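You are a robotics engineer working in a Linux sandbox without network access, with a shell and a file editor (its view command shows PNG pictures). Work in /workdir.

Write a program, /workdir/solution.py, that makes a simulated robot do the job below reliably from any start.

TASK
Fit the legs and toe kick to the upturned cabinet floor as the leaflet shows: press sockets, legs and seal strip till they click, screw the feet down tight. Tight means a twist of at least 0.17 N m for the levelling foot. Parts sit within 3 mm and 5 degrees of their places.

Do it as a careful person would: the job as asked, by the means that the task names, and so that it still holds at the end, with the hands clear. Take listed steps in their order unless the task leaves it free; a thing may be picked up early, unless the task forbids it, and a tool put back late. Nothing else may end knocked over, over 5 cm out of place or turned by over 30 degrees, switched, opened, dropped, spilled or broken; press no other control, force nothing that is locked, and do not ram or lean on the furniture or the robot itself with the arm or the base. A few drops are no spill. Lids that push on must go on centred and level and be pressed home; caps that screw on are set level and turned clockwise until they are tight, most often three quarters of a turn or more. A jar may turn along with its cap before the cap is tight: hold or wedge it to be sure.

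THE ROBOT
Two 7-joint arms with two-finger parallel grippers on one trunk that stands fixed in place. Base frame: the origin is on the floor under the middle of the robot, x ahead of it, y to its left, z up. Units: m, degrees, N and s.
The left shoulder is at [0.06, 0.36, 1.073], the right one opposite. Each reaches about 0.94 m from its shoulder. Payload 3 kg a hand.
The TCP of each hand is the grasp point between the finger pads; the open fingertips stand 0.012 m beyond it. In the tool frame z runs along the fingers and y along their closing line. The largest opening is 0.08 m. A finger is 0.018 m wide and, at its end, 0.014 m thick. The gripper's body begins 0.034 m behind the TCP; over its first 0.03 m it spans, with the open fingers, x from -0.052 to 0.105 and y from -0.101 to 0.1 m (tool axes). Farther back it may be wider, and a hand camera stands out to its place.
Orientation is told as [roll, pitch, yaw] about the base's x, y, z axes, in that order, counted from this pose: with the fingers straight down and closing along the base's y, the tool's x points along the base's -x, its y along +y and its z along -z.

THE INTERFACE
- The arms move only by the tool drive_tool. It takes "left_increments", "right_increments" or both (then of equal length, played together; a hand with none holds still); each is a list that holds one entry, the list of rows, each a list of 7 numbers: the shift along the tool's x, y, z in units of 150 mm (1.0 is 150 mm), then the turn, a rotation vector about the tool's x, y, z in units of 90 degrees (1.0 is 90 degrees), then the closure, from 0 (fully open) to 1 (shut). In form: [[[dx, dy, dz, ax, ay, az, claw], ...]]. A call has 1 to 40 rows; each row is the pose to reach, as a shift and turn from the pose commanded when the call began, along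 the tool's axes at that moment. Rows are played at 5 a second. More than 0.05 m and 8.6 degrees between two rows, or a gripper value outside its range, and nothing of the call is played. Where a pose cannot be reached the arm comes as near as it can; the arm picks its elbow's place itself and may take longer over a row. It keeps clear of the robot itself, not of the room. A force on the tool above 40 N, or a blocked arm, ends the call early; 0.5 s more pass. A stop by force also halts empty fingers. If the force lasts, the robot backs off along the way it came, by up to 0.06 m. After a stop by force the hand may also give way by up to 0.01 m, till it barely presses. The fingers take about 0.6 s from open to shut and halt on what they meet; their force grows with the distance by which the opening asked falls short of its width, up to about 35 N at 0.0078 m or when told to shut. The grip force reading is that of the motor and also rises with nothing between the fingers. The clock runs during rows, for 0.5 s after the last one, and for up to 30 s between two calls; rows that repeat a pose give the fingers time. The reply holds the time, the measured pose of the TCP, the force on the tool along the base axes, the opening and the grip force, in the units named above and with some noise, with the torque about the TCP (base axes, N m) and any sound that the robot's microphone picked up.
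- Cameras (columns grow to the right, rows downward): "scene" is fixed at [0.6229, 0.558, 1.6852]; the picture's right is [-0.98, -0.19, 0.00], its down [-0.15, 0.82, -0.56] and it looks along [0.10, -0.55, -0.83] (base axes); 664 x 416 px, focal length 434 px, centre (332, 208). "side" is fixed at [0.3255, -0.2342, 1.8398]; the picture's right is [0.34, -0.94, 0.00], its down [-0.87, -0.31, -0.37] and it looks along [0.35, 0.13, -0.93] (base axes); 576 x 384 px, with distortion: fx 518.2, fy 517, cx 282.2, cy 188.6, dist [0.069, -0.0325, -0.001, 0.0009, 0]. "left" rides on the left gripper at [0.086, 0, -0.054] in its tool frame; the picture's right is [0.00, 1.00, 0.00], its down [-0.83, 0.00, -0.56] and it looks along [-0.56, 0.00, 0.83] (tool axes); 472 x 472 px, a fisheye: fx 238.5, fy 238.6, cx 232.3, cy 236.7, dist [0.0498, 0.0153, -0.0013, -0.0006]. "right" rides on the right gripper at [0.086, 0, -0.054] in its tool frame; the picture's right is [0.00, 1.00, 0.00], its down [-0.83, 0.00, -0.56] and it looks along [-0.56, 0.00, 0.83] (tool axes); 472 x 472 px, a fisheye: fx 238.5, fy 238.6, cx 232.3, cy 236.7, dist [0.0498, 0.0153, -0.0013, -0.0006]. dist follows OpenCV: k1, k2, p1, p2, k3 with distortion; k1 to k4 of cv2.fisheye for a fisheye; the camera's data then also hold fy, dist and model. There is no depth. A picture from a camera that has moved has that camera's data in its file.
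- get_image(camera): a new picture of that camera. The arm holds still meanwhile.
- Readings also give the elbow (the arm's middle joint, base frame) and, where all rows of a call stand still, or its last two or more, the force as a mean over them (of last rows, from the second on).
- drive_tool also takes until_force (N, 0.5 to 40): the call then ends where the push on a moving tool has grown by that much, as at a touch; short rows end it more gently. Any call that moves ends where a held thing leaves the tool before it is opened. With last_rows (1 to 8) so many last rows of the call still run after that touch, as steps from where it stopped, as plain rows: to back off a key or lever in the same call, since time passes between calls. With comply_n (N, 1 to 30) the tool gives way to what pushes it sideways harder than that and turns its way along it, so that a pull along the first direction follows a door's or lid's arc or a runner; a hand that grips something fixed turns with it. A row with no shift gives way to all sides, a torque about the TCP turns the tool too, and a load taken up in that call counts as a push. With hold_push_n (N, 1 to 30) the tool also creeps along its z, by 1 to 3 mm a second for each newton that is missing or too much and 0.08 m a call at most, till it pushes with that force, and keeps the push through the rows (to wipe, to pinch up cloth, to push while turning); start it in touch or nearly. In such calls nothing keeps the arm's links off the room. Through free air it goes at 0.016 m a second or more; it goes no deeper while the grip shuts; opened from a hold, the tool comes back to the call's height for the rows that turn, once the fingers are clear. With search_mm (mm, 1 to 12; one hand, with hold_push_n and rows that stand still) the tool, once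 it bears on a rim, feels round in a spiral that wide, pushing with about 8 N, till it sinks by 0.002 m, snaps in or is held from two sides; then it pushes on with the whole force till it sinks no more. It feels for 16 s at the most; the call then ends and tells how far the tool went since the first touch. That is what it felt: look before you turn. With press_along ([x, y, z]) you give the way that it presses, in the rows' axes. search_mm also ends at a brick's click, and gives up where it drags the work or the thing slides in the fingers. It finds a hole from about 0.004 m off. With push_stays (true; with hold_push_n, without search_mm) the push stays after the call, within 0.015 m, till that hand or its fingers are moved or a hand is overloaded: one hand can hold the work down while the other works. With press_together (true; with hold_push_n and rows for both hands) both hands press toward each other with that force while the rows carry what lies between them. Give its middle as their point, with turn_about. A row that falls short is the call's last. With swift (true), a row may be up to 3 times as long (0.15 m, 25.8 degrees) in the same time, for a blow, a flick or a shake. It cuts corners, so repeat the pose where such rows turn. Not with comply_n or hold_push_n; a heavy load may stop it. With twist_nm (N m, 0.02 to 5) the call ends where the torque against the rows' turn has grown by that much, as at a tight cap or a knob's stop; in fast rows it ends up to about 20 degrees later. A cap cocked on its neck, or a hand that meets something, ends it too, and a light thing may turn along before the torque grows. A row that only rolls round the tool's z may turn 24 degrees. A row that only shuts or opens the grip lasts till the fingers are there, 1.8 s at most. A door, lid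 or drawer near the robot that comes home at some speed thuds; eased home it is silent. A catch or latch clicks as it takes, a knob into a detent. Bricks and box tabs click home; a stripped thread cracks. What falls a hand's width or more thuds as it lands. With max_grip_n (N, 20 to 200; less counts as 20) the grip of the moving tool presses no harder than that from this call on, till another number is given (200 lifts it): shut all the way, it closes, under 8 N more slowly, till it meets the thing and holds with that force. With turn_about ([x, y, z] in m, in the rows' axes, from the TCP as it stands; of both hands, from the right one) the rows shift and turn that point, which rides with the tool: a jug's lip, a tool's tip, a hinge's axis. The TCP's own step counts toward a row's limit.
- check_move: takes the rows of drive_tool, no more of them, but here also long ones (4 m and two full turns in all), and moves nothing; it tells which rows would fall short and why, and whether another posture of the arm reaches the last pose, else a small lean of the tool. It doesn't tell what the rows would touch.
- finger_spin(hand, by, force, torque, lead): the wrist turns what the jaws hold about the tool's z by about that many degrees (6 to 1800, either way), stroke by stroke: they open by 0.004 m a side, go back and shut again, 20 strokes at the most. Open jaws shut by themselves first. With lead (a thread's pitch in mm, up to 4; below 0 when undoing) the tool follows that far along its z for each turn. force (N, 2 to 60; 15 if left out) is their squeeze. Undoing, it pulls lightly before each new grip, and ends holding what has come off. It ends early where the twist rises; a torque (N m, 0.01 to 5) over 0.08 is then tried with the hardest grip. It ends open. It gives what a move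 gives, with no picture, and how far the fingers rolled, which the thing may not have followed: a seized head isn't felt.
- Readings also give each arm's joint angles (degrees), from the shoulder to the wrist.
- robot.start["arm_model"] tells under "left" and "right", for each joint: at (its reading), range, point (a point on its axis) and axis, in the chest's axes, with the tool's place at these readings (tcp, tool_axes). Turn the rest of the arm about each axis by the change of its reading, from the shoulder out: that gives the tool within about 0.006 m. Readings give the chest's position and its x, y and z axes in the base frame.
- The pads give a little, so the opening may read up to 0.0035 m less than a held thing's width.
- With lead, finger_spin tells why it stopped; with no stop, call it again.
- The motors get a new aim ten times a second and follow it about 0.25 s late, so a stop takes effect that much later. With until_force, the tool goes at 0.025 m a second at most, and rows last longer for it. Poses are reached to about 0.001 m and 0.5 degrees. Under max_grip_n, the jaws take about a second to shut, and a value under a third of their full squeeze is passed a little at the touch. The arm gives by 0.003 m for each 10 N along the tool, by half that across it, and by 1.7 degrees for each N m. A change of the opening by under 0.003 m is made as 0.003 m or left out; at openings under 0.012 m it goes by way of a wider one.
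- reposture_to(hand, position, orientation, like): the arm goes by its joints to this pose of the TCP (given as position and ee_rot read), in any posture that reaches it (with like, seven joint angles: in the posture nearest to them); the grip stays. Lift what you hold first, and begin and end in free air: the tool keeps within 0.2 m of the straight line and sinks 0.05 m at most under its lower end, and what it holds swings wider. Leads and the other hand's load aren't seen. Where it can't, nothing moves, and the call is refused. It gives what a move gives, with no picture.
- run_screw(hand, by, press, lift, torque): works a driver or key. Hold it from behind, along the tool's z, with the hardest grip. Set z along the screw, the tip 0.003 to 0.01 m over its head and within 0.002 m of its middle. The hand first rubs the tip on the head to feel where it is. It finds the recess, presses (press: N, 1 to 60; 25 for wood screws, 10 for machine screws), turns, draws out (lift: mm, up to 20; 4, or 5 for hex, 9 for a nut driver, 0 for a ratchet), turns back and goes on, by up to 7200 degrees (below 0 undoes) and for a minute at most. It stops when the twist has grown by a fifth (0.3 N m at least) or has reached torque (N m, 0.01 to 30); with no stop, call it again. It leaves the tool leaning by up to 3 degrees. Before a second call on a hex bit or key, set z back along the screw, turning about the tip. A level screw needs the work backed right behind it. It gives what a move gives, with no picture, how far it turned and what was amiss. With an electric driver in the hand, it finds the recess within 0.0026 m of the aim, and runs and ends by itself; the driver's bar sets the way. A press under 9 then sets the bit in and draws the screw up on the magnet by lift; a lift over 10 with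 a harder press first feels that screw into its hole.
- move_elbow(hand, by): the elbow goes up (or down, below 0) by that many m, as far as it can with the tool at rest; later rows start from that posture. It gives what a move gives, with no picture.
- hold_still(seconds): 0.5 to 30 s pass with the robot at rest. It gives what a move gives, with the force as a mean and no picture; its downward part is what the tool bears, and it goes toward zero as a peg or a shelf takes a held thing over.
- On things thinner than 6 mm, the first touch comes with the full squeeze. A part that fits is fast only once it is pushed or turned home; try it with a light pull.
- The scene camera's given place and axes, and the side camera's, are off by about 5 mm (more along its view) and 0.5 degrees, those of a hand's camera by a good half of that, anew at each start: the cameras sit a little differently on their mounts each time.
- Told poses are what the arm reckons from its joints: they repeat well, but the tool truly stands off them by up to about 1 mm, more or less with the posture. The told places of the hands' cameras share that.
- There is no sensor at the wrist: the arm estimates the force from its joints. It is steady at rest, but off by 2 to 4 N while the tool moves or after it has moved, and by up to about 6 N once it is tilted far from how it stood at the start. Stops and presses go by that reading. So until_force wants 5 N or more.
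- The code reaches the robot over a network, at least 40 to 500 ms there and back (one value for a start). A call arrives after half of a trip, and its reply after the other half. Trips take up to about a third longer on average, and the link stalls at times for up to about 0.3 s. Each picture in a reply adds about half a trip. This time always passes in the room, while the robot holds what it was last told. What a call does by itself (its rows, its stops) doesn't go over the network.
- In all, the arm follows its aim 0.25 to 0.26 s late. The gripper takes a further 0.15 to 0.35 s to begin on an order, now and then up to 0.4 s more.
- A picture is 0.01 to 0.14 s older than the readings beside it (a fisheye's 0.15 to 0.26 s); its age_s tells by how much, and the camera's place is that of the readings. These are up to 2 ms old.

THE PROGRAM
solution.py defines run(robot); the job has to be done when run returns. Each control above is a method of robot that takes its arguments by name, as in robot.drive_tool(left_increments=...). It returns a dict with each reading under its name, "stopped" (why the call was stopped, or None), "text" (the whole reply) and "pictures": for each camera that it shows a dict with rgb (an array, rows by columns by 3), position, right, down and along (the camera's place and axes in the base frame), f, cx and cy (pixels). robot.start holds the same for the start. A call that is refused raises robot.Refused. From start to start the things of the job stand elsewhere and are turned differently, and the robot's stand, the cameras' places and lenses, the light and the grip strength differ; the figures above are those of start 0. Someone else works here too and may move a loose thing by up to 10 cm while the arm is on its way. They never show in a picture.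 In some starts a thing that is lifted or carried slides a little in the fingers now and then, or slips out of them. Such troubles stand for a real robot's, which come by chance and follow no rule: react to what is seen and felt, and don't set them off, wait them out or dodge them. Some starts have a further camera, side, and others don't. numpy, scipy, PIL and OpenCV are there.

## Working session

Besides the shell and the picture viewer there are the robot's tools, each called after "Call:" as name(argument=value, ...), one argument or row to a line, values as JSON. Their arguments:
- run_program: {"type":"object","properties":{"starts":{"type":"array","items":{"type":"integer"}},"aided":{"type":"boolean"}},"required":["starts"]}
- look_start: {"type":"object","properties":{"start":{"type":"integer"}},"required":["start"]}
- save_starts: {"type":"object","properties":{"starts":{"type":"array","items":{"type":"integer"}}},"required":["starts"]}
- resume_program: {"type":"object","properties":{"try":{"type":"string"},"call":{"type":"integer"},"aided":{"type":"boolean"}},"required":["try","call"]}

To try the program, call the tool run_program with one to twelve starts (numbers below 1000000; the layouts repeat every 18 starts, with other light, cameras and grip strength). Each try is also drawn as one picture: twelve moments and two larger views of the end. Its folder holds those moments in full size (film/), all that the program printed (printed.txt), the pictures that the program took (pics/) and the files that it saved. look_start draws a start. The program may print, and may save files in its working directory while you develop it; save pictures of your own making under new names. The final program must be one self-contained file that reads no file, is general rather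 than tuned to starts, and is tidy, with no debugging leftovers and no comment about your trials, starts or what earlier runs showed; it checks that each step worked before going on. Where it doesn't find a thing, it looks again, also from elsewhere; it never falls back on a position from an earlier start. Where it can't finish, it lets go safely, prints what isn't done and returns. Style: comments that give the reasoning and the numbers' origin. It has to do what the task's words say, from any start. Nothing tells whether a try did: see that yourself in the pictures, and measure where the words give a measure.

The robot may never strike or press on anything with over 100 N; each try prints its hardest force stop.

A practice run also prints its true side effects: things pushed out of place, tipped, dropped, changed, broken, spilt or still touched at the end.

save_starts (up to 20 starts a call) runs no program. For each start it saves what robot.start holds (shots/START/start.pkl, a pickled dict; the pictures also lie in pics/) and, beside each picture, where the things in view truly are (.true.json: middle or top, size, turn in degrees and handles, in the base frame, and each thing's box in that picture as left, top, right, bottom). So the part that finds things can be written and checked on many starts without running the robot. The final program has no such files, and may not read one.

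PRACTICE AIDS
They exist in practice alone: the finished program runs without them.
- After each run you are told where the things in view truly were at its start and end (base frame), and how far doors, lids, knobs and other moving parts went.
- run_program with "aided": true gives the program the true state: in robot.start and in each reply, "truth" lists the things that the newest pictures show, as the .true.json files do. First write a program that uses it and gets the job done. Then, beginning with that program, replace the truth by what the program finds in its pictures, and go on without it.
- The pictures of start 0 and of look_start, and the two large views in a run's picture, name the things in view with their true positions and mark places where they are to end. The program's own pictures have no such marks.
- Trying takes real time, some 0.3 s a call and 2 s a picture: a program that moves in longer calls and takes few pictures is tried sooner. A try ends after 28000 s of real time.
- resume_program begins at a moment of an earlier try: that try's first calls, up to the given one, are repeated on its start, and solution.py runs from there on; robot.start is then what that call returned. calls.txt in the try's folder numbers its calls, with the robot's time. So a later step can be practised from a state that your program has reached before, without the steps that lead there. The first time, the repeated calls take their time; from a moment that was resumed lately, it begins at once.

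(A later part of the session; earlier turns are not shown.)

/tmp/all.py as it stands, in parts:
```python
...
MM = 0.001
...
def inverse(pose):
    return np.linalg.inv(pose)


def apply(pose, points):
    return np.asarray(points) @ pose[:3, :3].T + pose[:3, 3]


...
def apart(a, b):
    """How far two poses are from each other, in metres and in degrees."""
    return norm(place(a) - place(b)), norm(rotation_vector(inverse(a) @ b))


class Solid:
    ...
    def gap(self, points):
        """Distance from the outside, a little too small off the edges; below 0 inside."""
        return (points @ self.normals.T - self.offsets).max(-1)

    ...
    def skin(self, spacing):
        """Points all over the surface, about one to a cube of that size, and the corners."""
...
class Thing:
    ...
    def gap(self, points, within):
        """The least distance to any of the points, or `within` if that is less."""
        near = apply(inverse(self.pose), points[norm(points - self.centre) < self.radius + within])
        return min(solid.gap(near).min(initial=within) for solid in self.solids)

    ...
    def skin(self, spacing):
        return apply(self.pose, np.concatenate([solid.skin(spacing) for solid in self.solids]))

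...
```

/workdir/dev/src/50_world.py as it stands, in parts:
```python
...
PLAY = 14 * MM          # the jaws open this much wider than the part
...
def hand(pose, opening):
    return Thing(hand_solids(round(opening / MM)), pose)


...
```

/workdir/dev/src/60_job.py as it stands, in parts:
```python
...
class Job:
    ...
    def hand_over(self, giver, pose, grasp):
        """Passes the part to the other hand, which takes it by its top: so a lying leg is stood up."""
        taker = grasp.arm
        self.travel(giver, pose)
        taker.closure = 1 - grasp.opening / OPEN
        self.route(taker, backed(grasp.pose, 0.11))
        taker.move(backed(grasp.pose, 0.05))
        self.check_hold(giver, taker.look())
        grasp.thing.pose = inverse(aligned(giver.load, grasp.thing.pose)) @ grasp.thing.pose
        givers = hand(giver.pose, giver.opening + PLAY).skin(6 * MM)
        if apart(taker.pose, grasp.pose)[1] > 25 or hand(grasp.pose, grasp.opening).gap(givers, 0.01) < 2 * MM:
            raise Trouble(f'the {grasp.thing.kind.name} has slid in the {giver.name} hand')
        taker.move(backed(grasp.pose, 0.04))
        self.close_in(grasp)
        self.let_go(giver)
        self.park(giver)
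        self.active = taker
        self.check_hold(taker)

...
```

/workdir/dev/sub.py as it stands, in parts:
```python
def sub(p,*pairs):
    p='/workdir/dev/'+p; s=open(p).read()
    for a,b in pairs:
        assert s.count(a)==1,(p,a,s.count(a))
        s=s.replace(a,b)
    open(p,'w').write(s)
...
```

```bash
cd /workdir/dev; cat src/35_search.py
```

```text
class Bench:
    """The bench top: its height, its front, back and right edges, and the panel lying on it."""

    def __init__(self, panel, views):
        self.panel, self.height = panel, panel[2, 3] - 18 * MM
        points = grid(place(panel) - 0.7, place(panel) + 0.7, self.height, 5 * MM)
        # It reaches as far as rows and columns of this map are brown for a good part.
        brown = np.any([(sample(view.warm, view.pixels(points)) > -0.17) & view.shows(points)
                        for view in views], axis=0).astype(np.uint8)
        brown = cv2.morphologyEx(brown, cv2.MORPH_OPEN, np.ones((5, 5)))    # drops the floor's print
        rows, columns = (np.flatnonzero(count > 0.25 * count.max())
                         for count in (brown.sum(1), brown.sum(0)))
        self.low, self.high = points[rows[0], columns[0], :2], points[rows[-1], columns[-1], :2]

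    def on_panel(self, points, margin=0.0):
        local = apply(inverse(self.panel), points)[..., :2]
        return (abs(local) < PANEL[0].corners.max(0)[:2] + margin).all(-1)

    def holds(self, points, margin=0.0):
        """Which points lie over the bench, that far from its edges."""
        return ((points[..., :2] > self.low + margin) & (points[..., :2] < self.high - margin)).all(-1)

    def sunk(self, thing):
        """How deep the thing's corners would be in the bench or the panel."""
        corners = apply(thing.pose, thing.solids[0].corners)
        return max((self.height + 18 * MM * self.on_panel(corners, -5 * MM) - corners[:, 2]).max(), 0)

    def bears(self, thing):
        """Whether the thing lies over the top that its height suggests: panel or bench."""
        if thing.heights()[0] > self.height + 9 * MM:
            return self.on_panel(thing.centre)
        return self.holds(thing.centre, -0.01) and not self.on_panel(thing.centre)

    def foreground(self, view, points, warmth=-0.22):
        """+1 where a thing (colder than that) hides the bench or the panel, -1 where none does,
        0 if unknown. The usual limit is halfway between the bench's warmth and a grey part's."""
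        pixels = view.pixels(points)
        warm, bright = sample(view.warm, pixels), sample(view.bright, pixels)
        seen = view.shows(points) & self.holds(view.onto(points, self.height))
        thing = ramp(warm, warmth + 0.1, warmth - 0.1)
        over = seen & self.on_panel(view.onto(points, self.panel[2, 3]))
        if over.sum() > 100:    # the panel is white: things on it are darker or bluer
            darker = ramp(bright / np.percentile(bright[over], 70), 0.55, 0.35)
            bluer = ramp(warm - np.median(warm[over]), -0.10, -0.18)
            thing = np.where(over, np.maximum(darker, bluer), thing)
        return (2 * thing - 1) * seen


def silhouette(view, thing, corner, pitch, shape):
    """The cells of a level grid that the thing's main solids cover in the view."""
    covered = np.zeros(shape, np.uint8)
    for solid in thing.solids[:2]:
        cells = (view.onto(apply(thing.pose, solid.corners), corner[2]) - corner) / pitch
        eighths = (cells[:, 1::-1] * 8).round().astype(np.int32)
        cv2.fillConvexPoly(covered, cv2.convexHull(eighths), 1, shift=3)
    return covered


def candidates(view, model, area, bench):
    """Rough poses at which the model's silhouette is filled and the band round it is not."""
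    long = model.radius > 0.1
    pitch, step = (3.5 * MM, 3) if long else (2 * MM, 15)
    tile = 40       # cells; a silhouette changes little within a tile
    half = int(model.radius * 1.45 / pitch) + 8
    level = model.centre[2]
    points = grid(area[0] - half * pitch, area[1] + (half + tile) * pitch, level, pitch)
    if model.kind is BOARD:
        images = [(2 * sample(view.green, view.pixels(points)) - 1) * view.shows(points)]
    else:   # a deep shadow is as cold as a grey part, but a black part in it is colder still
        images = [bench.foreground(view, points, warmth) for warmth in (-0.22, -0.75)]
    images = np.array(images, np.float32)
    period = 180 if long else (model.kind.period or step) if abs(model.pose[2, 2]) > 0.9 else 360
    band = cv2.getStructuringElement(cv2.MORPH_ELLIPSE, (7, 7))
    cells = np.indices((2 * half + 1, 2 * half + 1)).transpose(1, 2, 0)
    found = []
    for i, j in itertools.product(*(range(0, int(n) + 1, tile) for n in (area[1] - area[0]) / pitch)):
        patches = images[:, i:i + tile + 2 * half, j:j + tile + 2 * half]
        if (patches[0, half - 6:6 - half, half - 6:6 - half] > 0.5).sum() < 20:
            continue
        middle = points[i + half + tile // 2, j + half + tile // 2] * [1, 1, 0]
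        scores, poses = [], []
        for yaw in range(0, period, step):
            poses.append(shift(middle) @ spin(Z, yaw) @ model.pose)
            inside = silhouette(view, model.at(poses[-1]), points[i + tile // 2, j + tile // 2], pitch,
                                cells.shape[:2])
            around, inside = cv2.dilate(inside, band) - inside, cv2.erode(inside, band[2:5, 2:5])
            if long and inside.any():   # only the ends tell where it lies along its length
                along = abs((cells - cells[inside > 0].mean(0)) @ spin(Z, yaw)[:2, 0])
                ends = 1 + 4 * (along > along[inside > 0].max() - 3)
                inside, around = inside * ends, around * ends
            template = inside / max(inside.sum(), 1) - 0.7 * around / max(around.sum(), 1)
            scores.append(np.max([cv2.matchTemplate(patch, template.astype(np.float32), cv2.TM_CCORR)
                                  for patch in patches], axis=0))
        # A full match scores 1.7, and a patch that is filled all over 0.3.
        best, turn = np.max(scores, 0), np.argmax(scores, 0)
        for a, b in zip(*np.nonzero((best >= cv2.dilate(best, np.ones((11, 11)))) & (best > 0.9))):
            offset = np.array([a - tile // 2, b - tile // 2, 0]) * pitch
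            found.append((best[a, b], model.at(shift(offset) @ poses[turn[a, b]])))
    kept = []
    for _, thing in sorted(found, key=lambda entry: -entry[0]):
        if all(norm(thing.centre - other.centre) > 0.015 for other in kept):
            kept.append(thing)
    return kept


def lookalikes(thing):
    """The thing, and the same turned end for end where a silhouette hardly tells them apart."""
    if thing.kind in (SOCKET, FOOT) or (thing.kind is not BOARD and thing.pose[2, 2] > 0.95):
        return [thing]
    middle = apply(thing.pose, thing.solids[0].centre if thing.kind is BOARD else thing.local_centre)
    return [thing, thing.at(spin(Z, 180, middle) @ thing.pose)]


class Patches:
    """A view as a map of the bench: +1 where it has a kind's colour, below 0 where it has another,
    0 where the hand or a known thing is in the way."""
    PITCH = 2.5 * MM

    def __init__(self, view, kind, bench, known):
        points = grid(view.eye - 0.45, view.eye + 0.45, bench.height, self.PITCH)
        self.view, self.corner = view, points[0, 0]
        bright, green = (sample(image, view.pixels(points)) for image in (view.bright, view.green))
        votes = (2 * green - 1) * view.shows(points) if kind is BOARD else bench.foreground(view, points)
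        unlike = (bright < kind.shade[0]) | (bright > kind.shade[1]) | ((green > 0.5) != (kind is BOARD))
        self.votes = np.where(unlike, np.minimum(votes, -0.3 * abs(votes)), votes).astype(np.float32)
        hidden = np.max([self.covered(thing) for thing in known if thing.solids is not PANEL], axis=0)
        self.votes[(cv2.dilate(hidden, np.ones((3, 3))) > 0) & ((self.votes < 0) | (kind is not BOARD))] = 0

    def covered(self, thing):
        return silhouette(self.view, thing, self.corner, self.PITCH, self.votes.shape)

    def under(self, thing):
        """The area of the right colour that the thing covers, less that of the wrong one."""
        covered = self.covered(thing)
        return cv2.mean(self.votes, covered)[0] * cv2.countNonZero(covered) * self.PITCH ** 2

    def at(self, points):
        cells = (self.view.onto(points, self.corner[2]) - self.corner) / self.PITCH
        return sample(self.votes, cells[..., 1::-1])


def cover_patches(maps, model, middle, bench):
    """Poses near a point in which the model covers its colour best: a random search that starts
    from 400 orientations, which leaves no gap over 20 degrees for parts as symmetric as these."""
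    def scored(pose):
        thing = model.at(pose)
        return sum(patches.under(thing) for patches in maps) - 2 * bench.sunk(thing) * model.radius, thing

    random = np.random.default_rng(0)
    ranked = [scored(nudge(np.r_[middle, turn]) @ shift(-model.solids[0].centre))
              for turn in Rotation.random(400, random).as_rotvec(degrees=True)]
    for count, sizes in ((30, np.geomspace(1, 0.4, 50)), (8, np.geomspace(0.6, 0.1, 120))):
        ranked = sorted(ranked, key=lambda entry: -entry[0])[:count]
        for i, size in itertools.product(range(count), sizes):
            step = random.normal(size=6) * size * np.repeat([3 * MM + model.radius / 20, 8], 3)
            tried = scored(nudge(step, ranked[i][1].centre) @ ranked[i][1].pose)
            ranked[i] = max(ranked[i], tried, key=lambda entry: entry[0])
    return [thing for _, thing in sorted(ranked, key=lambda entry: -entry[0])]


def in_patches(views, kind, area, bench, known):
    """Rough poses where the views together leave room for something of the kind's colour."""
    maps, model = [Patches(view, kind, bench, known) for view in views], kind.at(np.eye(4))
    points = np.array([grid(*area, bench.height + height * MM, 6 * MM) for height in range(6, 120, 6)])
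    votes = np.array([[patches.at(level) for level in points] for patches in maps])
    filled = (votes > -0.2).all(0) & ((votes > 0.5).sum(0) >= 2)
    density = uniform_filter(filled.astype(float), 5, mode='constant')
    for _ in range(kind.count):
        if density.max() < 0.25:        # of a 30 mm cube
            break
        near = norm(points - points[density == density.max()][0]) < 1.3 * model.radius
        density[near] = 0
        things = cover_patches(maps, model, points[near & filled].mean(0), bench)
        if kind is BOARD:       # it has much the same silhouette when turned over
            things = [thing.at(thing.pose @ spin(axis, 180, model.solids[0].centre))
                      for thing in things[:2] for axis in (0 * X, X, Y, Z)]
        yield from things


def doubled(rise, run):
    """Directions in a picture at twice their angle, so that opposite ones add up."""
    twice = 2 * np.arctan2(rise, run)
    return np.dstack([np.cos(twice), np.sin(twice)])


def between_edges(views, area, bench, known):
    """Rough poses for the seal strip, whose grey hardly differs from the panel's white: a random
    search for a rod (middle, bearing, slope) that has a straight edge along either side in all views."""
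    marks = np.arange(-150, 151, 12) * MM       # the outer two lie beyond each end
    edges = []
    for view in views:
        right, down = (cv2.Sobel(view.tone[..., 1], cv2.CV_32F, *order) / 8 for order in ((1, 0), (0, 1)))
        edges.append(doubled(right, -down) * ramp(np.hypot(right, down), 0.01, 0.08)[..., None])

    def scores(rods, maps, lanes):
        yaw, slope = np.radians(rods[:, 3:].T)
        axis = np.c_[np.cos(yaw) * np.cos(slope), np.sin(yaw) * np.cos(slope), np.sin(slope)]
        line = rods[:, None, :3] + marks[:, None] * axis[:, None]
        # The large things have long edges too, but it cannot lie inside them.
        gaps = [thing.solids[0].gap(apply(inverse(thing.pose), line)) for thing in known if thing.radius > 0.1]
        total = -6 * ramp(np.min(gaps + [line[..., 2] - bench.height], 0)[:, 2:-2], 8 * MM, 0).sum(1)
        for (view, image), (offset, weight) in itertools.product(zip(views, maps), lanes):
            pixels = view.pixels(line + offset * MM * unit(np.cross(axis, rods[:, :3] - view.eye))[:, None])
            along = (sample(image, pixels) * doubled(*np.gradient(pixels, axis=1).transpose(2, 0, 1)[::-1]))
            total += along.sum(2).clip(0) @ np.where(abs(marks) < 0.134, weight, -abs(weight))
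        return total

    random = np.random.default_rng(0)
    rods = random.uniform([*area[0], bench.height, 0, -25], [*area[1], bench.height + 0.14, 180, 25], (20000, 5))
    # First the blurred band; then its two sides, 21 mm apart, with no such edge just outside them.
    for count, sizes, blur, lanes in ((400, np.geomspace(1, 0.4, 40), 4, [(0, 1)]),
                                      (100, np.geomspace(0.7, 0.05, 300), 2,
                                       [(-17.5, -1), (-10.5, 1), (10.5, 1), (17.5, -1)])):
        maps = [cv2.GaussianBlur(image, (0, 0), blur) for image in edges]
        rods = rods[np.argsort(-scores(rods, maps, lanes))[:count]]
        best = scores(rods, maps, lanes)
        for size in sizes:      # half the steps follow the spread of the others
            spread = (random.permutation(rods) - random.permutation(rods)) * random.choice([0, 0.5], (count, 1))
            tried = rods + spread + size * random.normal(size=rods.shape) * [0.012, 0.012, 0.012, 3, 4]
            better = (new := scores(tried, maps, lanes)) > best
            rods[better], best[better] = tried[better], new[better]
    *middle, yaw, slope = rods[best.argmax()]
    return [STRIP.at(shift(middle) @ spin(Z, yaw) @ spin(Y, -slope) @ spin(X, roll) @ shift(-9 * MM * Z))
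            for roll in range(0, 360, 30)]


def tumbled(views, kind, area, bench, known):
    """Poses for parts that lie anyhow, as on an edge or across others."""
    for thing in (between_edges(views, area, bench, known) if kind is STRIP
                  else in_patches(views, kind, area, bench, known)):
        fit = Fit(views, [thing], np.repeat([8 * MM, 15], 3), shift(thing.centre), known,
                  (6, 5, 4, 3, 2, 1.2, 0.8))
        thing = thing.at(fit.motion @ thing.pose)
        # It may lie where a part of another kind was, having knocked that away.
        clashes = any(overlap(thing, other) for other in known if other.kind in (kind, None))
        if bench.sunk(thing) < 4 * MM and not clashes:
            yield thing


def clips_seen(view, thing, others):
    """From -1 to 1: whether it is black where a toe kick has its clips. Outlines miss those."""
    clips = apply(thing.pose, [solid.centre for solid in thing.solids[1:]])
    seen = view.shows(clips, [Thing(thing.solids[:1], thing.pose), *others])
    black = ramp(sample(view.bright, view.pixels(clips)), 0.9, 0.5)
    return (thing.kind is BOARD) * np.mean(seen * (2 * black - 1))


def shade_fits(view, thing, others):
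    """Whether the thing's pixels have its kind's colour: colder than the bench, and black, grey or
    green. A leg has to be colder still, or a shadow of its size would pass for one."""
    core = thing.core()
    core = core[view.shows(core, others)]
    if len(core) < 10:
        return False
    share = np.median(sample(view.bright, view.pixels(core)))
    green, warm = sample(view.green, view.pixels(core)).mean(), sample(view.warm, view.pixels(core))
    return (thing.kind.shade[0] <= share <= thing.kind.shade[1]
            and np.percentile(warm, 70) < -0.22 and (thing.kind is not LEG or np.median(warm) < -0.53)
            and (green > 0.5) == (thing.kind is BOARD))


def judge(views, thing, others):
    """The thing as the best view measures it, and how well the views bear it out (0 to 1). Near views
    that show much of it count most."""
    fits = []
    for view in views:
        if view.shows(apply(thing.pose, thing.solids[0].corners), others).mean() > 0.2:
            fitted, fit = fit_resting([view], thing, others)
            if fit.seen > 0.4:
                pinned = fit.spread[:2].max() < 1.5 * MM    # a long part's end is among the edges
                # A glint can spoil the colour in one view, so a wrong colour only counts against.
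                support = fit.support * (1 if shade_fits(view, fitted, others) else 0.65)
                fits.append((fit.seen ** 3 / norm(thing.centre - view.eye) ** 2, pinned, support, fitted))
    if not any(pinned for _, pinned, _, _ in fits):
        return thing, 0.0
    weights, pinned, supports, things = zip(*fits)
    best = np.argmax(np.prod([weights, pinned, supports], axis=0))
    return things[best], np.average(supports, weights=weights)


def overlap(a, b):
    """Whether the two would fill the same space."""
    return (norm(a.centre - b.centre) < a.radius + b.radius
            and min(a.gap(b.core(), 0), b.gap(a.core(), 0)) < -MM)


def find_parts(views, models, guesses, area, bench, known, anyhow):
    """All things like the models within the area (two corners), or as guessed, that are not among
    the known, each with its support. Those of the kinds in `anyhow` may lie in any way."""
    found = {}
    for tall in (True, False):      # tall things first, since they hide the others
        before, rough = [*known, *found], [guess for guess in guesses if (guess.kind is BOARD) == tall]
        for model, view in itertools.product([m for m in models if (m.kind is BOARD) == tall], views):
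            free = [thing for thing in candidates(view, model, area, bench)
                    if bench.bears(thing) and shade_fits(view, thing, before)
                    and not any(overlap(thing, other) for other in before)]
            for thing in free[:3 if model.radius > 0.1 else 8]:
                rough += lookalikes(fit_resting([view], thing, before)[0])
        judged = [judge(views, thing, before) for thing in rough]
        for kind in (kind for kind in anyhow if (kind is BOARD) == tall):
            # So free a fit flatters, and any dark patch might pass; but nothing else is green.
            judged += [(thing, judge(views, thing, before)[1] - (0 if tall else 0.08))
                       for thing in tumbled(views, kind, area, bench, before)]
        judged.sort(key=lambda entry: -entry[1] - 0.2 * sum(clips_seen(v, entry[0], before) for v in views))
        for thing, support in judged:       # most of a true part's outline lies on edges
            if support > 0.6 and not any(overlap(thing, other) for other in found):
                found[thing] = support
    return found


def find_leaflet(views, bench):
    """The leaflet's stand, from its outline. The fit is started from many places behind the panel."""
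    best, best_support = None, -1
    for behind, aside in itertools.product((0.14, 0.16, 0.18), np.arange(-0.06, 0.121, 0.02)):
        stand = Thing(LEAFLET, bench.panel @ shift([behind, aside, -18 * MM]))
        fit = Fit(views, [stand], [0.02, 0.02, 0, 0, 0, 1], shift(stand.centre), windows=(12, 8, 4, 3))
        if fit.support > best_support:
            best, best_support = stand.at(fit.motion @ stand.pose), fit.support
    return best


def find_clutter(views, bench, known):
    """Points filling whatever else stands on the bench: no view sees bare bench through them."""
    levels, below = [], True
    for height in (8, 16, 30, 45, 60):
        points = grid(bench.low, bench.high, bench.height + height * MM, 6 * MM)
        votes = np.array([bench.foreground(view, points) for view in views])
        for view, vote in zip(views, votes):
            for thing in known:
                hidden = vote > 0
                vote[hidden] = np.where(thing.entry(view.eye, points[hidden], 8 * MM) < 9, -1, 1)
        filled = below & (votes >= 0).all(0) & ((votes > 0).sum(0) >= 2)
        below = cv2.morphologyEx(filled.astype(np.uint8), cv2.MORPH_OPEN, np.ones((2, 2))) > 0
        levels.append(points[below])
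        if height >= 30:    # thin, shiny tops drop out of the vote: allow for 25 mm more
            levels.append(points[below] + 25 * MM * Z)
    return np.concatenate(levels)
```

```bash
cd /workdir/dev; cat src/40_arm.py; cat debug.py; cat B L T
```

```text
# ---------------------------------------------------------------------------------------------
# Moving an arm.
# ---------------------------------------------------------------------------------------------
class Trouble(Exception):
    """A step went wrong in a way that a new look and another attempt may mend."""


DOWN = np.diag([-1.0, 1.0, -1.0, 1.0])      # the tool with its fingers straight down
FINGERTIP = 12 * MM                         # beyond the TCP
PAD = 3.75 * MM                             # a pad's middle, beyond the TCP
OPEN = 0.08
FULL_STRETCH = 0.716                        # shoulder to wrist; a straight arm has 0.719


def tool(yaw, pitch=0, roll=0):
    """The tool's orientation from the angles that the robot tells."""
    return spin(Z, yaw) @ spin(Y, pitch) @ spin(X, roll) @ DOWN


def aimed(point, yaw, pitch, distance):
    """The tool pose whose camera has the point in the middle of its picture, that far away."""
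    pose = tool(yaw, pitch)
    return shift(point - apply(pose @ CAMERA, distance * Z)) @ pose


def backed(pose, distance):
    """The tool's pose drawn back along its fingers."""
    return pose @ shift(-distance * Z)


def raised(pose, height):
    return shift(height * Z) @ pose


def lean_and_yaw(pose):
    """The tool's orientation as a turn about the vertical and then a lean (rotation vector)."""
    lean = swing(-Z, pose[:3, 2])
    return rotation_vector(lean), bearing(lean[:3, :3].T @ -pose[:3, 0])


class Arm:
    """One arm with its hand and camera. Both arms share the robot's newest readings."""

    def __init__(self, robot, readings, name):
        self.robot, self.readings, self.name = robot, readings, name
        self.side = 1 if name == 'left' else -1
        self.shoulder = np.array(readings['chest position']) + [0.06, 0.36 * self.side, 0]
        self.mount = np.zeros(6)        # where its camera truly sits, from the told pose
        self.drift = np.zeros(3)        # where this arm reads a point, from where the right one does
        self.held = None                # the part in the fingers, posed in the tool frame
        self.pinch = 0.0                # the opening at which it was gripped
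        self.heard = ''                 # the sounds since this was last cleared
        self.snags = []                 # poses at which something went wrong
        self.aim, self.closure = self.pose, 1 - min(self.opening / OPEN, 1)     # as last commanded

    def call(self, control, **arguments):
        try:
            reply = getattr(self.robot, control)(**arguments)
        except self.robot.Refused as refusal:
            raise Trouble(f'the robot refused: {refusal}') from refusal
        self.readings.update(reply)
        self.heard += ' ' + str(reply.get('heard', ''))
        return reply

    def reading(self, name):
        return self.readings[f'{self.name}_{name}']

    @property
    def pose(self):
        return shift(self.reading('position') - self.drift) @ tool(*self.reading('ee_rot')[::-1])

    @property
    def opening(self):
        return self.reading('opening')

    @property
    def load(self):
        """The held part where it is in the room."""
        return self.held.at(self.pose @ self.held.pose)

    def mid_yaw(self, point):
        """The yaw at which the last joint is in the middle of its range of 164 degrees each way."""
        return bearing(point - self.shoulder) - 45 * self.side

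    def wrist(self, pose):
        """From shoulder to wrist, along the fingers and across them. By the arm's model the wrist
        is 0.207 m behind the TCP and 0.088 m aside."""
        fingers, line = pose[:3, 2], place(backed(pose, 0.207)) - self.shoulder
        return np.array([line @ fingers, norm(np.cross(line, fingers)) - 0.088])

    def stretch(self, pose):
        return norm(self.wrist(pose))

    def bend(self, pose):
        """Joint 6 with the elbow up; its stop is at -33 degrees. The upper arm is 0.327 m long,
        the forearm 0.393 m and cranked by 12 degrees."""
        stretch = self.stretch(pose)
        slant = np.arccos(min((stretch ** 2 + 0.393 ** 2 - 0.327 ** 2) / (2 * 0.393 * stretch), 1))
        return bearing(self.wrist(pose)) - np.degrees(slant) - 12

    def strain(self, pose):
        """0 for an easy pose, more toward the arm's limits or near a snag, infinite beyond. Some 10
        degrees are kept from the stops of the last two joints."""
        stretch = self.stretch(pose)
        if stretch > FULL_STRETCH or pose[1, 3] * self.side < -0.32:     # the other arm rests there
            return np.inf
        twist = abs(wrap(lean_and_yaw(pose)[1] - self.mid_yaw(place(pose))))
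        if twist > 152 or self.bend(pose) < -25:
            return np.inf
        snagged = sum(ramp(norm(np.divide(apart(pose, snag), (0.05, 30))), 1, 0) for snag in self.snags)
        return (25 * ramp(stretch, 0.68, FULL_STRETCH) ** 2 + 10 * ramp(twist, 110, 152) + twist / 60
                + 20 * snagged)

    @contextlib.contextmanager
    def heading_for(self, pose):
        """If what is done meanwhile goes wrong, other poses are preferred from then on."""
        try:
            yield
        except Trouble:
            self.snags.append(pose)
            raise

    def within_reach(self, pose, stretch):
        """The pose, drawn toward the shoulder till the arm is stretched no more than that."""
        while self.stretch(pose) > stretch:
            pose = shift(MM * unit(self.shoulder - place(pose)) * [1, 1, 0]) @ pose
        return pose

    def path(self, waypoints, pace=0.04, start=None):
        """Poses a row apart, at four fifths of the 0.05 m and 8.6 degrees that a row may have. The yaw
        always goes the way round that the last joint allows."""
        poses = []
        for a, b in itertools.pairwise([self.aim if start is None else start, *waypoints]):
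            ends = []
            for pose in (a, b):
                lean, yaw = lean_and_yaw(pose)
                mid = self.mid_yaw(place(pose))
                ends.append(np.r_[place(pose), lean, mid + wrap(yaw - mid)])
            change = ends[1] - ends[0]
            lean, yaw = norm(change[3:6]), abs(change[6])
            turn = max(np.hypot(lean, yaw), 0.8 * (lean + yaw))     # on its side, the two may add up
            # Downward it goes at half the pace: whatever is met there cannot give way.
            count = int(max(norm(change[:3]) / pace, -change[2] / 0.02, turn / 6.8)) + 1
            for row in np.linspace(*ends, count + 1)[1:]:
                poses.append(nudge(row[:6]) @ tool(row[6]))
        return poses

    def drive(self, poses, **options):
        """Plays the poses, in as many calls as it takes. Returns why it was stopped, or None."""
        while poses:
            steps = [inverse(self.aim) @ pose for pose in poses[:40]]
            turns = [rotation_vector(step) for step in steps]
            # A rotation vector would flip at 180 degrees, so a call ends before that.
            count = next((i for i, turn in enumerate(turns) if norm(turn) > 165), len(steps))
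            rows = [[*(place(step) / 0.15).tolist(), *(turn / 90).tolist(), float(self.closure)]
                    for step, turn in zip(steps[:count], turns)]
            reply = self.call('drive_tool', **{self.name + '_increments': [rows]}, **options)
            # Rows count from the commanded pose. The arm lands some 0.4 mm off it at random, so
            # it is tracked, and taken from the readings where the robot has changed it.
            goal, poses = poses[count - 1], poses[count:]
            error = inverse(goal) @ self.pose
            if reply['stopped'] or 'hold_push_n' in options or norm(place(error)) > 2 * MM:
                self.aim = self.pose
            else:
                self.aim = goal @ nudge(0.3 * np.r_[place(error), rotation_vector(error)])
            if self.held and (self.opening < self.pinch / 3 or 'left the tool' in str(reply['stopped'])):
                name, self.held = self.held.kind.name, None
                raise Trouble(f'the {name} slipped out of the {self.name} hand')
            if reply['stopped']:
                return reply['stopped']
        return None

    def raise_elbow(self):
        """Left to itself the elbow wanders sideways, and the right one has a wall beside it.
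        Joints 2 and 3 tell how far the arm's plane leans from the upright."""
        second, third = np.sin(np.radians(self.reading('joint angles')[1:3]))
        if abs(second * third) > np.sin(np.radians(15)):
            self.call('move_elbow', hand=self.name, by=0.3)

    def right_wrist(self):
        """A hand that has leant far out can come back with its wrist turned over, and rows then run
        it into the stops. It is set right by the joints, high over the bench, to a posture with the
        elbow up and the fingers down."""
        joints = self.reading('joint angles')
        if abs(joints[4]) > 140 or joints[5] < -30:
            position = place(self.within_reach(raised(self.pose, 1.08 - self.pose[2, 3]), 0.55))
            self.call('reposture_to', hand=self.name, position=position.tolist(), orientation=[0, 0, 0],
                      like=[0, 10, 0, 115, 0, 55, 0])
            self.aim = self.pose

    def move(self, *waypoints, pace=0.04):
        """Through free air, a few rows at a time so as to mind the elbow. The last pose is
        repeated, so that the arm stands still for a picture."""
        goal = waypoints[-1]
        poses, stopped = self.path(waypoints, pace) + [goal], None
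        while poses and not stopped:
            self.raise_elbow()
            count = 6 if len(poses) > 8 else 8
            stopped, poses = self.drive(poses[:count]), poses[count:]
        if not stopped and 2 * MM < apart(self.pose, goal)[0] < 0.03:      # what was left of a push
            stopped = self.drive(self.path([goal]) + [goal])
        distance, turn = apart(self.pose, goal)
        if stopped or distance > 5 * MM or turn > 4:
            raise Trouble(f'the {self.name} arm did not get there ({stopped or "out of reach"})')

    def feel(self, *waypoints, pace=0.002, force=6):
        """Moves till there or till it touches something; returns how far short it stopped. The
        estimated force is off by up to 4 N and can jump in free air too, so a touch takes 5 N or
        more and counts only once a new go gets no farther."""
        short = np.inf
        while True:
            stopped = self.drive(self.path(waypoints, pace), until_force=force)
            waypoints, before = waypoints[-1:], short
            short = apart(self.pose, waypoints[0])[0]
            if not stopped or short < 1.5 * MM or short > before - 1.5 * MM:
                return short

    def downward(self):
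        """The way to aim for a straight push down. A loaded arm gives so that its hand would skid
        outward; aiming a fifth toward the shoulder cancels that."""
        return unit(0.2 * unit((self.shoulder - place(self.aim)) * [1, 1, 0]) - Z)

    def press(self, poses, force, **options):
        """Plays the poses while pushing down. The push stays on afterward."""
        along = (self.downward() @ self.aim[:3, :3]).tolist()
        return self.drive(poses, hold_push_n=force, press_along=along, **options)

    def open(self, opening):
        self.held, self.closure = None, 1 - opening / OPEN
        self.drive([self.aim])

    def grip(self, held, force=200, square=True):
        """Shuts the jaws on a part. The pads give, so the opening reads up to 3.5 mm too little."""
        self.closure = 1
        self.drive([self.aim] * 2, max_grip_n=force)
        excess = self.opening / MM - held.grip.width
        if self.opening < 5 * MM or (square and not -4 < excess < 2.5):
            raise Trouble(f'the {self.name} hand did not get hold of the {held.kind.name}')
        self.held, self.pinch = held, self.opening

    def look(self):
        picture = self.call('get_image', camera=self.name)['pictures'][self.name]
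        return View(picture, self.mount, self.pose, self.opening)


# ======================= development only =======================
import pickle, time, traceback, sys, os
np.set_printoptions(precision=2, suppress=True, linewidth=200)
_LOG = open('log.txt', 'w', buffering=1); _S = {'call': 0, 'pic': 0, 'job': None, 'truth': None, 't': 0, 'depth': 0}
def log(*a): print(f"[{_S['call']:4d} {_S['t']:6.1f}]", *a, file=_LOG)
_print = print
def print(*a, **k):
    _print(*a, **k)
    if 'file' not in k: log('PRINT', *a)
def _pp(T):
    l, y = lean_and_yaw(T); return f"{place(T)*1000} lean {l[:2]} yaw {y:.1f}"
class _Robot:
    def __init__(s, r): s.r = r; s.start = r.start; s.Refused = r.Refused
    def __getattr__(s, name):
        def f(**k):
            r = getattr(s.r, name)(**k); _S['call'] += 1; _S['t'] = r.get('time_s', _S['t'])
            if r.get('truth'): _S['truth'] = r['truth']
            h = 'left' if 'left_increments' in k or k.get('hand') == 'left' else 'right'
            if name != 'get_image' and h + '_position' in r:
                n = len(k[h + '_increments'][0]) if h + '_increments' in k else 0
                o = {a: b for a, b in k.items() if 'increments' not in a and a != 'press_along'}
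                extra = {a: b for a, b in r.items() if not a.startswith(('left', 'right', 'chest', 'time', 'text', 'stopped', 'pictures', 'truth'))}
                log('    .', h[0], name if name != 'drive_tool' else n, o or '', np.array(r[h + '_position']) * 1000, r[h + '_ee_rot'], 'F', r[h + '_force'], 'T', r[h + '_wrist_torque'], 'o', r[h + '_opening'], r[h + '_finger_force'], 'J', np.array(r[h + '_joint angles']).round().astype(int), 'Ey', round(r[h + '_elbow'][1], 2), 'sw', round(np.degrees(np.arcsin(np.prod(np.sin(np.radians(r[h + '_joint angles'][1:3])))))), extra or '', ('STOP ' + r['stopped'][:110]) if r['stopped'] else '')
            return r
        return f
_K = {k.name: k for k in KINDS}
_th = lambda t: t and (t.kind.name, t.pose, t.kind.grips.index(t.grip))
_unth = lambda t: t and _K[t[0]].at(t[1], _K[t[0]].grips[t[2]])
_look = Arm.look
def _newlook(self):
    v = _look(self); picture = self.readings['pictures'][self.name]; v.n = _S['pic']; _S['pic'] += 1
    w = _S['job'].world
    th = _th
    pickle.dump(dict(pic={k: x for k, x in picture.items()}, mount=self.mount, pose=self.pose, opening=self.opening, drift=self.drift, truth=_S['truth'], held=self.held and th(self.held), name=self.name, call=_S['call'],
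                     loose=w and [th(t) for t in w.loose], fitted=w and [th(t) for t in w.assembly()], panel=w and w.panel), open(f'v{v.n:03d}.pkl', 'wb'))
    note = ''
    for a in _S['job'].arms:
        if a.held and _S['truth']:
            L = a.load; c = [t for t in _S['truth'] if t['name'].split()[-1] in L.kind.name + ' board' and norm(np.array(t['centre']) - L.centre) < 0.04 and ('board' not in t['name'] or L.kind is BOARD)]
            if c:
                t = min(c, key=lambda t: norm(np.array(t['centre']) - L.centre)); e = (np.array(t['centre']) - L.centre) @ a.pose[:3, :3] * 1000
                note += f" HELD {a.name[0]} {L.kind.name} err(tool) {e.round(1)} tilt {t['tilt']} vs {angle(L.pose[:3,2], Z):.0f} yaw {wrap(t['yaw'] - bearing(L.pose[:,0]), 90):.0f}"
    log('  look', v.n, self.name, note); return v
Arm.look = _newlook
_fit = Fit.__init__
def _newfit(self, views, things, doubt, axes, *a, **k):
    _fit(self, views, things, doubt, axes, *a, **k)
    who = sys._getframe(1).f_code.co_name
    if who not in ("fit_resting", "find_leaflet", "fitted", "<genexpr>", "tumbled"):
        log('  fit', who, [v.n for v in views], len(things), 'step', self.step * [1e3, 1e3, 1e3, 1, 1, 1], 'spread', self.spread * [1e3, 1e3, 1e3, 1, 1, 1], f'seen {self.seen:.2f} sup {self.support:.2f}')
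Fit.__init__ = _newfit
def _short(x):
    if isinstance(x, Arm): return x.name
    if isinstance(x, Kind): return x.name
    if isinstance(x, Grasp): return f'Grasp({x.arm.name} {_short(x.thing)} g{x.held.kind.grips.index(x.held.grip)} {"" if x.square else "AWKWARD "}{_pp(x.pose)} cost {x.cost:.0f})'
    if isinstance(x, np.ndarray) and x.shape == (4, 4): return _pp(x)
    if isinstance(x, (int, float, str, type(None))): return str(x)
    if isinstance(x, Thing): return f'{x.kind and x.kind.name}{"" if x.pose[2,2] > 0.999 else round(angle(x.pose[:3,2], Z))}@{(x.centre*1000).round(1)}'
    return type(x).__name__
def _trace(cls, name, after=None):
    f = getattr(cls, name)
    def g(self, *a, **k):
        t = time.process_time(); log('>', name, *map(_short, a))
        r = f(self, *a, **k); dt = time.process_time() - t
        if r is not None or after or dt > 3: log('<', name, _short(r), f'{dt:.1f}s', after(self, *a) if after else '')
        return r
    setattr(cls, name, g)
def _dump(job, *a):
    w = job.world
    pickle.dump(dict(low=w.bench.low, high=w.bench.high, panel=w.panel, leaflet=w.leaflet.pose, clutter=w.clutter, loose=[_th(t) for t in w.loose], mounts=[a.mount for a in job.arms], drift=job.left.drift), open('world.pkl', 'wb'))
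    return f'panel {place(w.panel)*1000} {bearing(w.panel[:,0]):.2f} drift {job.left.drift*1000} bench {w.bench.low} {w.bench.high} clutter {len(w.clutter)} ' + ' | '.join(_short(t) for t in w.loose)
for _n in TRACE: 
    if hasattr(Job, _n): _trace(Job, _n, {'set_up': _dump, 'set_on': lambda j, arm, *a: f'z {arm.pose[2,3]*1000:.1f}'}.get(_n))
_fh = fit_held
def fit_held(view, load, tool, others=()):
    r, s = _fh(view, load, tool, others)
    log('  hold', view.n, load.kind.name, 'moved', ((r.centre - load.centre) @ tool[:3, :3] * 1000).round(1), f'{angle(r.pose[:3,2], load.pose[:3,2]):.1f} sup {s:.2f}'); return r, s
_adopt = Job.adopt
def _newadopt(self, found):
    log('  found', ' | '.join(f'{_short(t)} {s:.2f}' for t, s in found.items())); _adopt(self, found)
Job.adopt = _newadopt
_stroke = Job.stroke
def _newstroke(self, arm, station, span):
    p, t = _stroke(self, arm, station, span); log(f'  stroke {span} proud {p*1000:.1f} twist {t:.2f}'); return p, t
Job.stroke = _newstroke
_K = {k.name: k for k in KINDS}
def _state(job):
    w = job.world; th = _th
    return dict(bench=dict(vars(w.bench)), leaflet=w.leaflet.pose, clutter=w.clutter, loose=[th(t) for t in w.loose], fitted={(k.name, st): t.pose for (k, st), t in w.fitted.items()},
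                arms=[dict(mount=a.mount, drift=a.drift, held=th(a.held), pinch=a.pinch, aim=a.aim, closure=a.closure) for a in job.arms], done=[(k.name, st) for k, st in w.done], active=job.active.name, unseen=job.unseen, first_things=[_th(t) for t in job.first_things if t.kind], pic=_S['pic'], call=_S['call'])
def _restore(job, d):
    th = _unth
    b = Bench.__new__(Bench); vars(b).update(d['bench']); w = job.world = World(b, Thing(LEAFLET, d['leaflet']))
    w.clutter = d['clutter']; w.loose = [th(t) for t in d['loose']]; w.fitted = {(_K[k], st): _K[k].at(p) for (k, st), p in d['fitted'].items()}
    for a, e in zip(job.arms, d['arms']): vars(a).update(e); a.held = th(e['held'])
    w.done = {(_K[k], st) for k, st in d['done']}; job.active = getattr(job, d['active']); job.unseen = d['unseen']; _S['pic'] = d['pic']; _S['call'] = d['call']
_advance = Job.advance
def _newadvance(self, kind, station):
    if (kind, station) in self.world.done: return
    pickle.dump(_state(self), open(f"s{_S['call']}.pkl", 'wb')); log('ADVANCE', kind.name, station); return _advance(self, kind, station)
Job.advance = _newadvance
_init = Job.__init__
def _newinit(self, robot): _S['job'] = self; _init(self, robot)
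Job.__init__ = _newinit
_run = run
def run(robot):
    t = time.process_time()
    try: _run(_Robot(robot))
    except Exception:
        log(traceback.format_exc()); _print(traceback.format_exc()[-600:])
    log('END cpu', time.process_time() - t)
_back = Job.back_off
def _newback(self):
    if not isinstance(sys.exc_info()[1], Trouble): log('BUG', traceback.format_exc()); _print('BUG', traceback.format_exc()[-400:])
    _back(self)
Job.back_off = _newback
#!/bin/bash
# brief log
./L "$@" | grep -v "ADVANCE\|> choose\|> take\|> install\|> set_on\|sight_seat\|press_home\|back_off\|set_up" | sed 's/  */ /g' | cut -c1-${W:-170}
#!/bin/bash
# L rundir [from] [to] : log without the calls
grep -v "^\[.*\]     \. \|fit tumbled\|survey\|genexpr\|   look [0-9]* [a-z]* $\|choose_grasp list" /workdir/runs/$1*/log.txt | awk -v a=${2:-0} -v b=${3:-99999} '{s=substr($0,2,4)+0; if(substr($0,1,1)!="[" || (s>=a && s<=b)) print}' | cut -c1-${W:-200}
#!/bin/bash
# T run pattern before after : calls around the troubles
for n in $(grep "PRINT Trouble: .*$2" /workdir/runs/$1*/log.txt | cut -c2-5); do echo "--- $1 $n"; ./C $1 $((n-$3)) $((n+$4)) | sed "s/ J \[.*sw -*[0-9]*//; s/ T \[[^]]*\]//; s/'stops so far': '[^']*'//; s/spread.*seen/seen/"; done
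```

```bash
cd /workdir/dev; cat sub.py; cat tw.py | head -40; cat st.py | head -20; ls /workdir/runs | tail -30
```

```text
def sub(p,*pairs):
    p='/workdir/dev/'+p; s=open(p).read()
    for a,b in pairs:
        assert s.count(a)==1,(p,a,s.count(a))
        s=s.replace(a,b)
    open(p,'w').write(s)
def between(p,start,end,new):
    p='/workdir/dev/'+p; s=open(p).read(); assert s.count(start)==1,(start,s.count(start))
    a=s.index(start); b=s.index(end,a) if end else len(s)
    open(p,'w').write(s[:a]+new+s[b:])
from lib import *
KN={k.name:k for k in KINDS}
def unth(t,held=False):
    if not t: return None
    k=KN[t[0]]
    return k.at(t[1],k.grips[min(t[2],len(k.grips)-1)] if len(t)>2 else None)
def load_world(d):
    w=pickle.load(open(d+'/world.pkl','rb'))
    b=Bench.__new__(Bench); b.panel=w['panel']; b.height=b.panel[2,3]-0.018; b.low,b.high=w['low'],w['high']
    W=World(b,Thing(LEAFLET,w['leaflet'])); W.clutter=w['clutter']; W.loose=[unth(t) for t in w['loose']]
    return W
def vload(d,n):
    r=pickle.load(open(f'{d}/v{n:03d}.pkl','rb')); v=View(r['pic'],r['mount'],r['pose'],r['opening']); v.r=r
    mk=lambda L:[unth(t) for t in L or []]
    v.loose,v.fitted=mk(r['loose']),mk(r['fitted']); v.held=r['held'] and unth(r['held'],True).at(r['pose']@r['held'][1])
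    return v
def plot_world(W,out='/workdir/v/a.png'):
    im=np.full((620,1250,3),255,np.uint8)
    f=lambda p:(int((0.65-p[1])*1000),int((1.08-p[0])*1000))
    c=W.cloud(); c=c[np.argsort(c[:,2])]
    for p in c: cv2.circle(im,f(p),2,tuple(int(x) for x in cv2.applyColorMap(np.uint8([[min(255,max(0,(p[2]-0.72)*2500))]]),cv2.COLORMAP_JET)[0,0]),-1)
    for p in W.clutter: cv2.circle(im,f(p),1,(0,0,0),-1)
    cv2.rectangle(im,f(W.bench.low),f(W.bench.high),(0,0,0)); cv2.imwrite(out,im)
from tw import *
class FakeRobot:
    Refused=RuntimeError
    def __init__(s):
        s.start={'chest position':[0,0,1.0731]}
        for n in ('left','right'): s.start.update({n+'_position':np.array([0.6,0.56 if n=='left' else -0.43,1.02]),n+'_ee_rot':[0,0,0],n+'_opening':0.08})
def load_job(run,call):
    d=pickle.load(open(glob.glob(f'../runs/{run}*/s{call}.pkl')[0],'rb')); job=Job(FakeRobot())
    th=unth
    b=Bench.__new__(Bench); vars(b).update(d['bench']); w=job.world=World(b,Thing(LEAFLET,d['leaflet']))
    w.clutter=d['clutter']; w.loose=[th(t) for t in d['loose']]; w.fitted={(KN[k],st):KN[k].at(p) for (k,st),p in d['fitted'].items()}
    w.done={(KN[k],st) for k,st in d['done']}
    for a,e in zip(job.arms,d['arms']):
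        vars(a).update(e); a.held=th(e['held'],True)
        a.readings[a.name+'_position']=place(a.aim)+a.drift; a.readings[a.name+'_ee_rot']=Rotation.from_matrix(a.aim[:3,:3]@DOWN[:3,:3]).as_euler('xyz',degrees=True); a.readings[a.name+'_opening']=a.pinch if a.held else (1-a.closure)*OPEN
    job.active=getattr(job,d['active']); return job
def pp(T):
    l,y=lean_and_yaw(T); return f"{place(T)*1000} lean {l[:2]} yaw {y:.1f}"
044_start58
045_start54
045_start55
045_start56
045_start57
045_start59
045_start60
045_start61
045_start62
045_start63
045_start64
045_start67
045_start68
046_start56
047_start56
048_start56
049_start60
050_start65
050_start66
050_start69
050_start70
050_start71
050_start72
050_start73
050_start74
050_start75
050_start76
050_start77
050_start78
051_start61
```

```bash
cd /workdir/dev; python3 - <<'E'
from sub import sub
sub('src/35_search.py',
("""        gaps = [thing.solids[0].gap(apply(inverse(thing.pose), line)) for thing in known if thing.radius > 0.1]
""","""        gaps = [thing.solids[0].gap(apply(inverse(thing.pose), line))
                for thing in known if thing.radius > 0.1]
"""),
("""    rods = random.uniform([*area[0], bench.height, 0, -25], [*area[1], bench.height + 0.14, 180, 25], (20000, 5))
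""","""    limits = [*area[0], bench.height, 0, -25], [*area[1], bench.height + 0.14, 180, 25]
    rods = random.uniform(*limits, (20000, 5))
"""),
("""            spread = (random.permutation(rods) - random.permutation(rods)) * random.choice([0, 0.5], (count, 1))
""","""            spread = random.permutation(rods) - random.permutation(rods)
            spread *= random.choice([0, 0.5], (count, 1))
"""))
sub('src/60_job.py',
("""        givers = hand(giver.pose, giver.opening + PLAY).skin(6 * MM)
        if apart(taker.pose, grasp.pose)[1] > 25 or hand(grasp.pose, grasp.opening).gap(givers, 0.01) < 2 * MM:
""","""        room = hand(grasp.pose, grasp.opening).gap(hand(giver.pose, giver.opening + PLAY).skin(6 * MM), 0.01)
        if apart(taker.pose, grasp.pose)[1] > 25 or room < 2 * MM:
"""))
E
awk 'length>110{print FILENAME": "FNR}' src/*; ./build.sh; python3 undefined.py; grep -h "  hold " /workdir/runs/04[45]*/log.txt | awk '{print $NF}' | sort -n | awk '{a[NR]=$1} END{print NR, a[1], a[int(NR*0.01)], a[int(NR*0.05)], a[int(NR*0.1)], a[int(NR*0.5)]}'; grep "  hold " /workdir/runs/04[45]*/log.txt | awk '$NF<0.72' | cut -c15-150 | head -40
```

```text
2373 ../solution.py
unused _restore
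unused os
unused def _restore
755 0.50 0.61 0.74 0.78 0.92
044_start44/log.txt:[ 263  499.2]   hold 41 leg moved [-0.8  0.3 -0.5] 1.4 sup 0.70
044_start45/log.txt:[ 197  393.2]   hold 35 leg moved [-1.7 -0.3  1.1] 0.8 sup 0.71
044_start45/log.txt:[ 347  680.4]   hold 51 toe kick moved [0.1 0.1 1.7] 0.4 sup 0.68
044_start46/log.txt:[ 336  620.0]   hold 49 leg moved [-0.5 -1.6 -1. ] 0.6 sup 0.51
044_start46/log.txt:[ 403  735.1]   hold 56 toe kick moved [0.1 0.1 1.4] 0.4 sup 0.66
044_start47/log.txt:[ 380  726.5]   hold 54 toe kick moved [0.2 0.3 0.1] 0.3 sup 0.70
044_start48/log.txt:[ 409  699.9]   hold 60 toe kick moved [0.1 0.2 1.5] 0.5 sup 0.69
044_start49/log.txt:[ 410  907.8]   hold 60 toe kick moved [0.2 0.2 1.7] 0.6 sup 0.69
044_start50/log.txt:[ 362  738.0]   hold 54 toe kick moved [0.1 0.2 2.2] 0.5 sup 0.68
044_start50/log.txt:[ 364  741.4]   hold 55 toe kick moved [-0.   0.2 -0.3] 0.3 sup 0.68
044_start52/log.txt:[ 330  557.0]   hold 49 toe kick moved [0.3 0.1 2.2] 0.6 sup 0.61
044_start53/log.txt:[ 139  246.9]   hold 30 socket moved [ 0.4 -0.1 -0.4] 0.2 sup 0.71
045_start54/log.txt:[ 368  668.0]   hold 52 toe kick moved [0.2 0.2 2. ] 0.6 sup 0.65
045_start55/log.txt:[ 355  633.9]   hold 52 toe kick moved [ 0.  -0.2  0.4] 0.1 sup 0.70
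045_start55/log.txt:[ 603 1111.5]   hold 67 foot moved [ 0.2 -0.1 -0.5] 0.4 sup 0.69
045_start57/log.txt:[ 351  652.8]   hold 52 toe kick moved [0.1 0.5 0.5] 0.8 sup 0.68
045_start57/log.txt:[ 600 1131.7]   hold 67 foot moved [ 0.5  0.3 -0.7] 0.2 sup 0.56
045_start59/log.txt:[ 381  828.2]   hold 52 toe kick moved [0.1 0.3 1.4] 0.5 sup 0.69
045_start59/log.txt:[ 663 1458.8]   hold 67 foot moved [-0.3  0.1  0.4] 0.3 sup 0.61
045_start60/log.txt:[ 327  573.4]   hold 51 leg moved [-1.9  0.6 27.7] 11.4 sup 0.59
045_start60/log.txt:[ 339  592.1]   hold 52 leg moved [-3.  -0.8  8.7] 12.3 sup 0.50
045_start60/log.txt:[ 343  598.0]   hold 53 leg moved [-0.9 -0.3  2.7] 0.6 sup 0.55
045_start60/log.txt:[ 345  599.8]   hold 54 leg moved [ 0.1 -0.  -0.1] 0.0 sup 0.54
045_start61/log.txt:[ 347  585.5]   hold 50 toe kick moved [0.1 0.2 1.6] 0.4 sup 0.67
045_start62/log.txt:[ 399  826.0]   hold 61 toe kick moved [0.1 0.2 1.7] 0.6 sup 0.65
045_start63/log.txt:[ 361  636.5]   hold 55 toe kick moved [-0.  -0.   0.4] 0.1 sup 0.69
045_start64/log.txt:[ 231  495.8]   hold 37 leg moved [-0.6  0.4 -1. ] 1.3 sup 0.65
045_start67/log.txt:[ 366  682.8]   hold 50 toe kick moved [-0.  -0.   0.5] 0.1 sup 0.66
```

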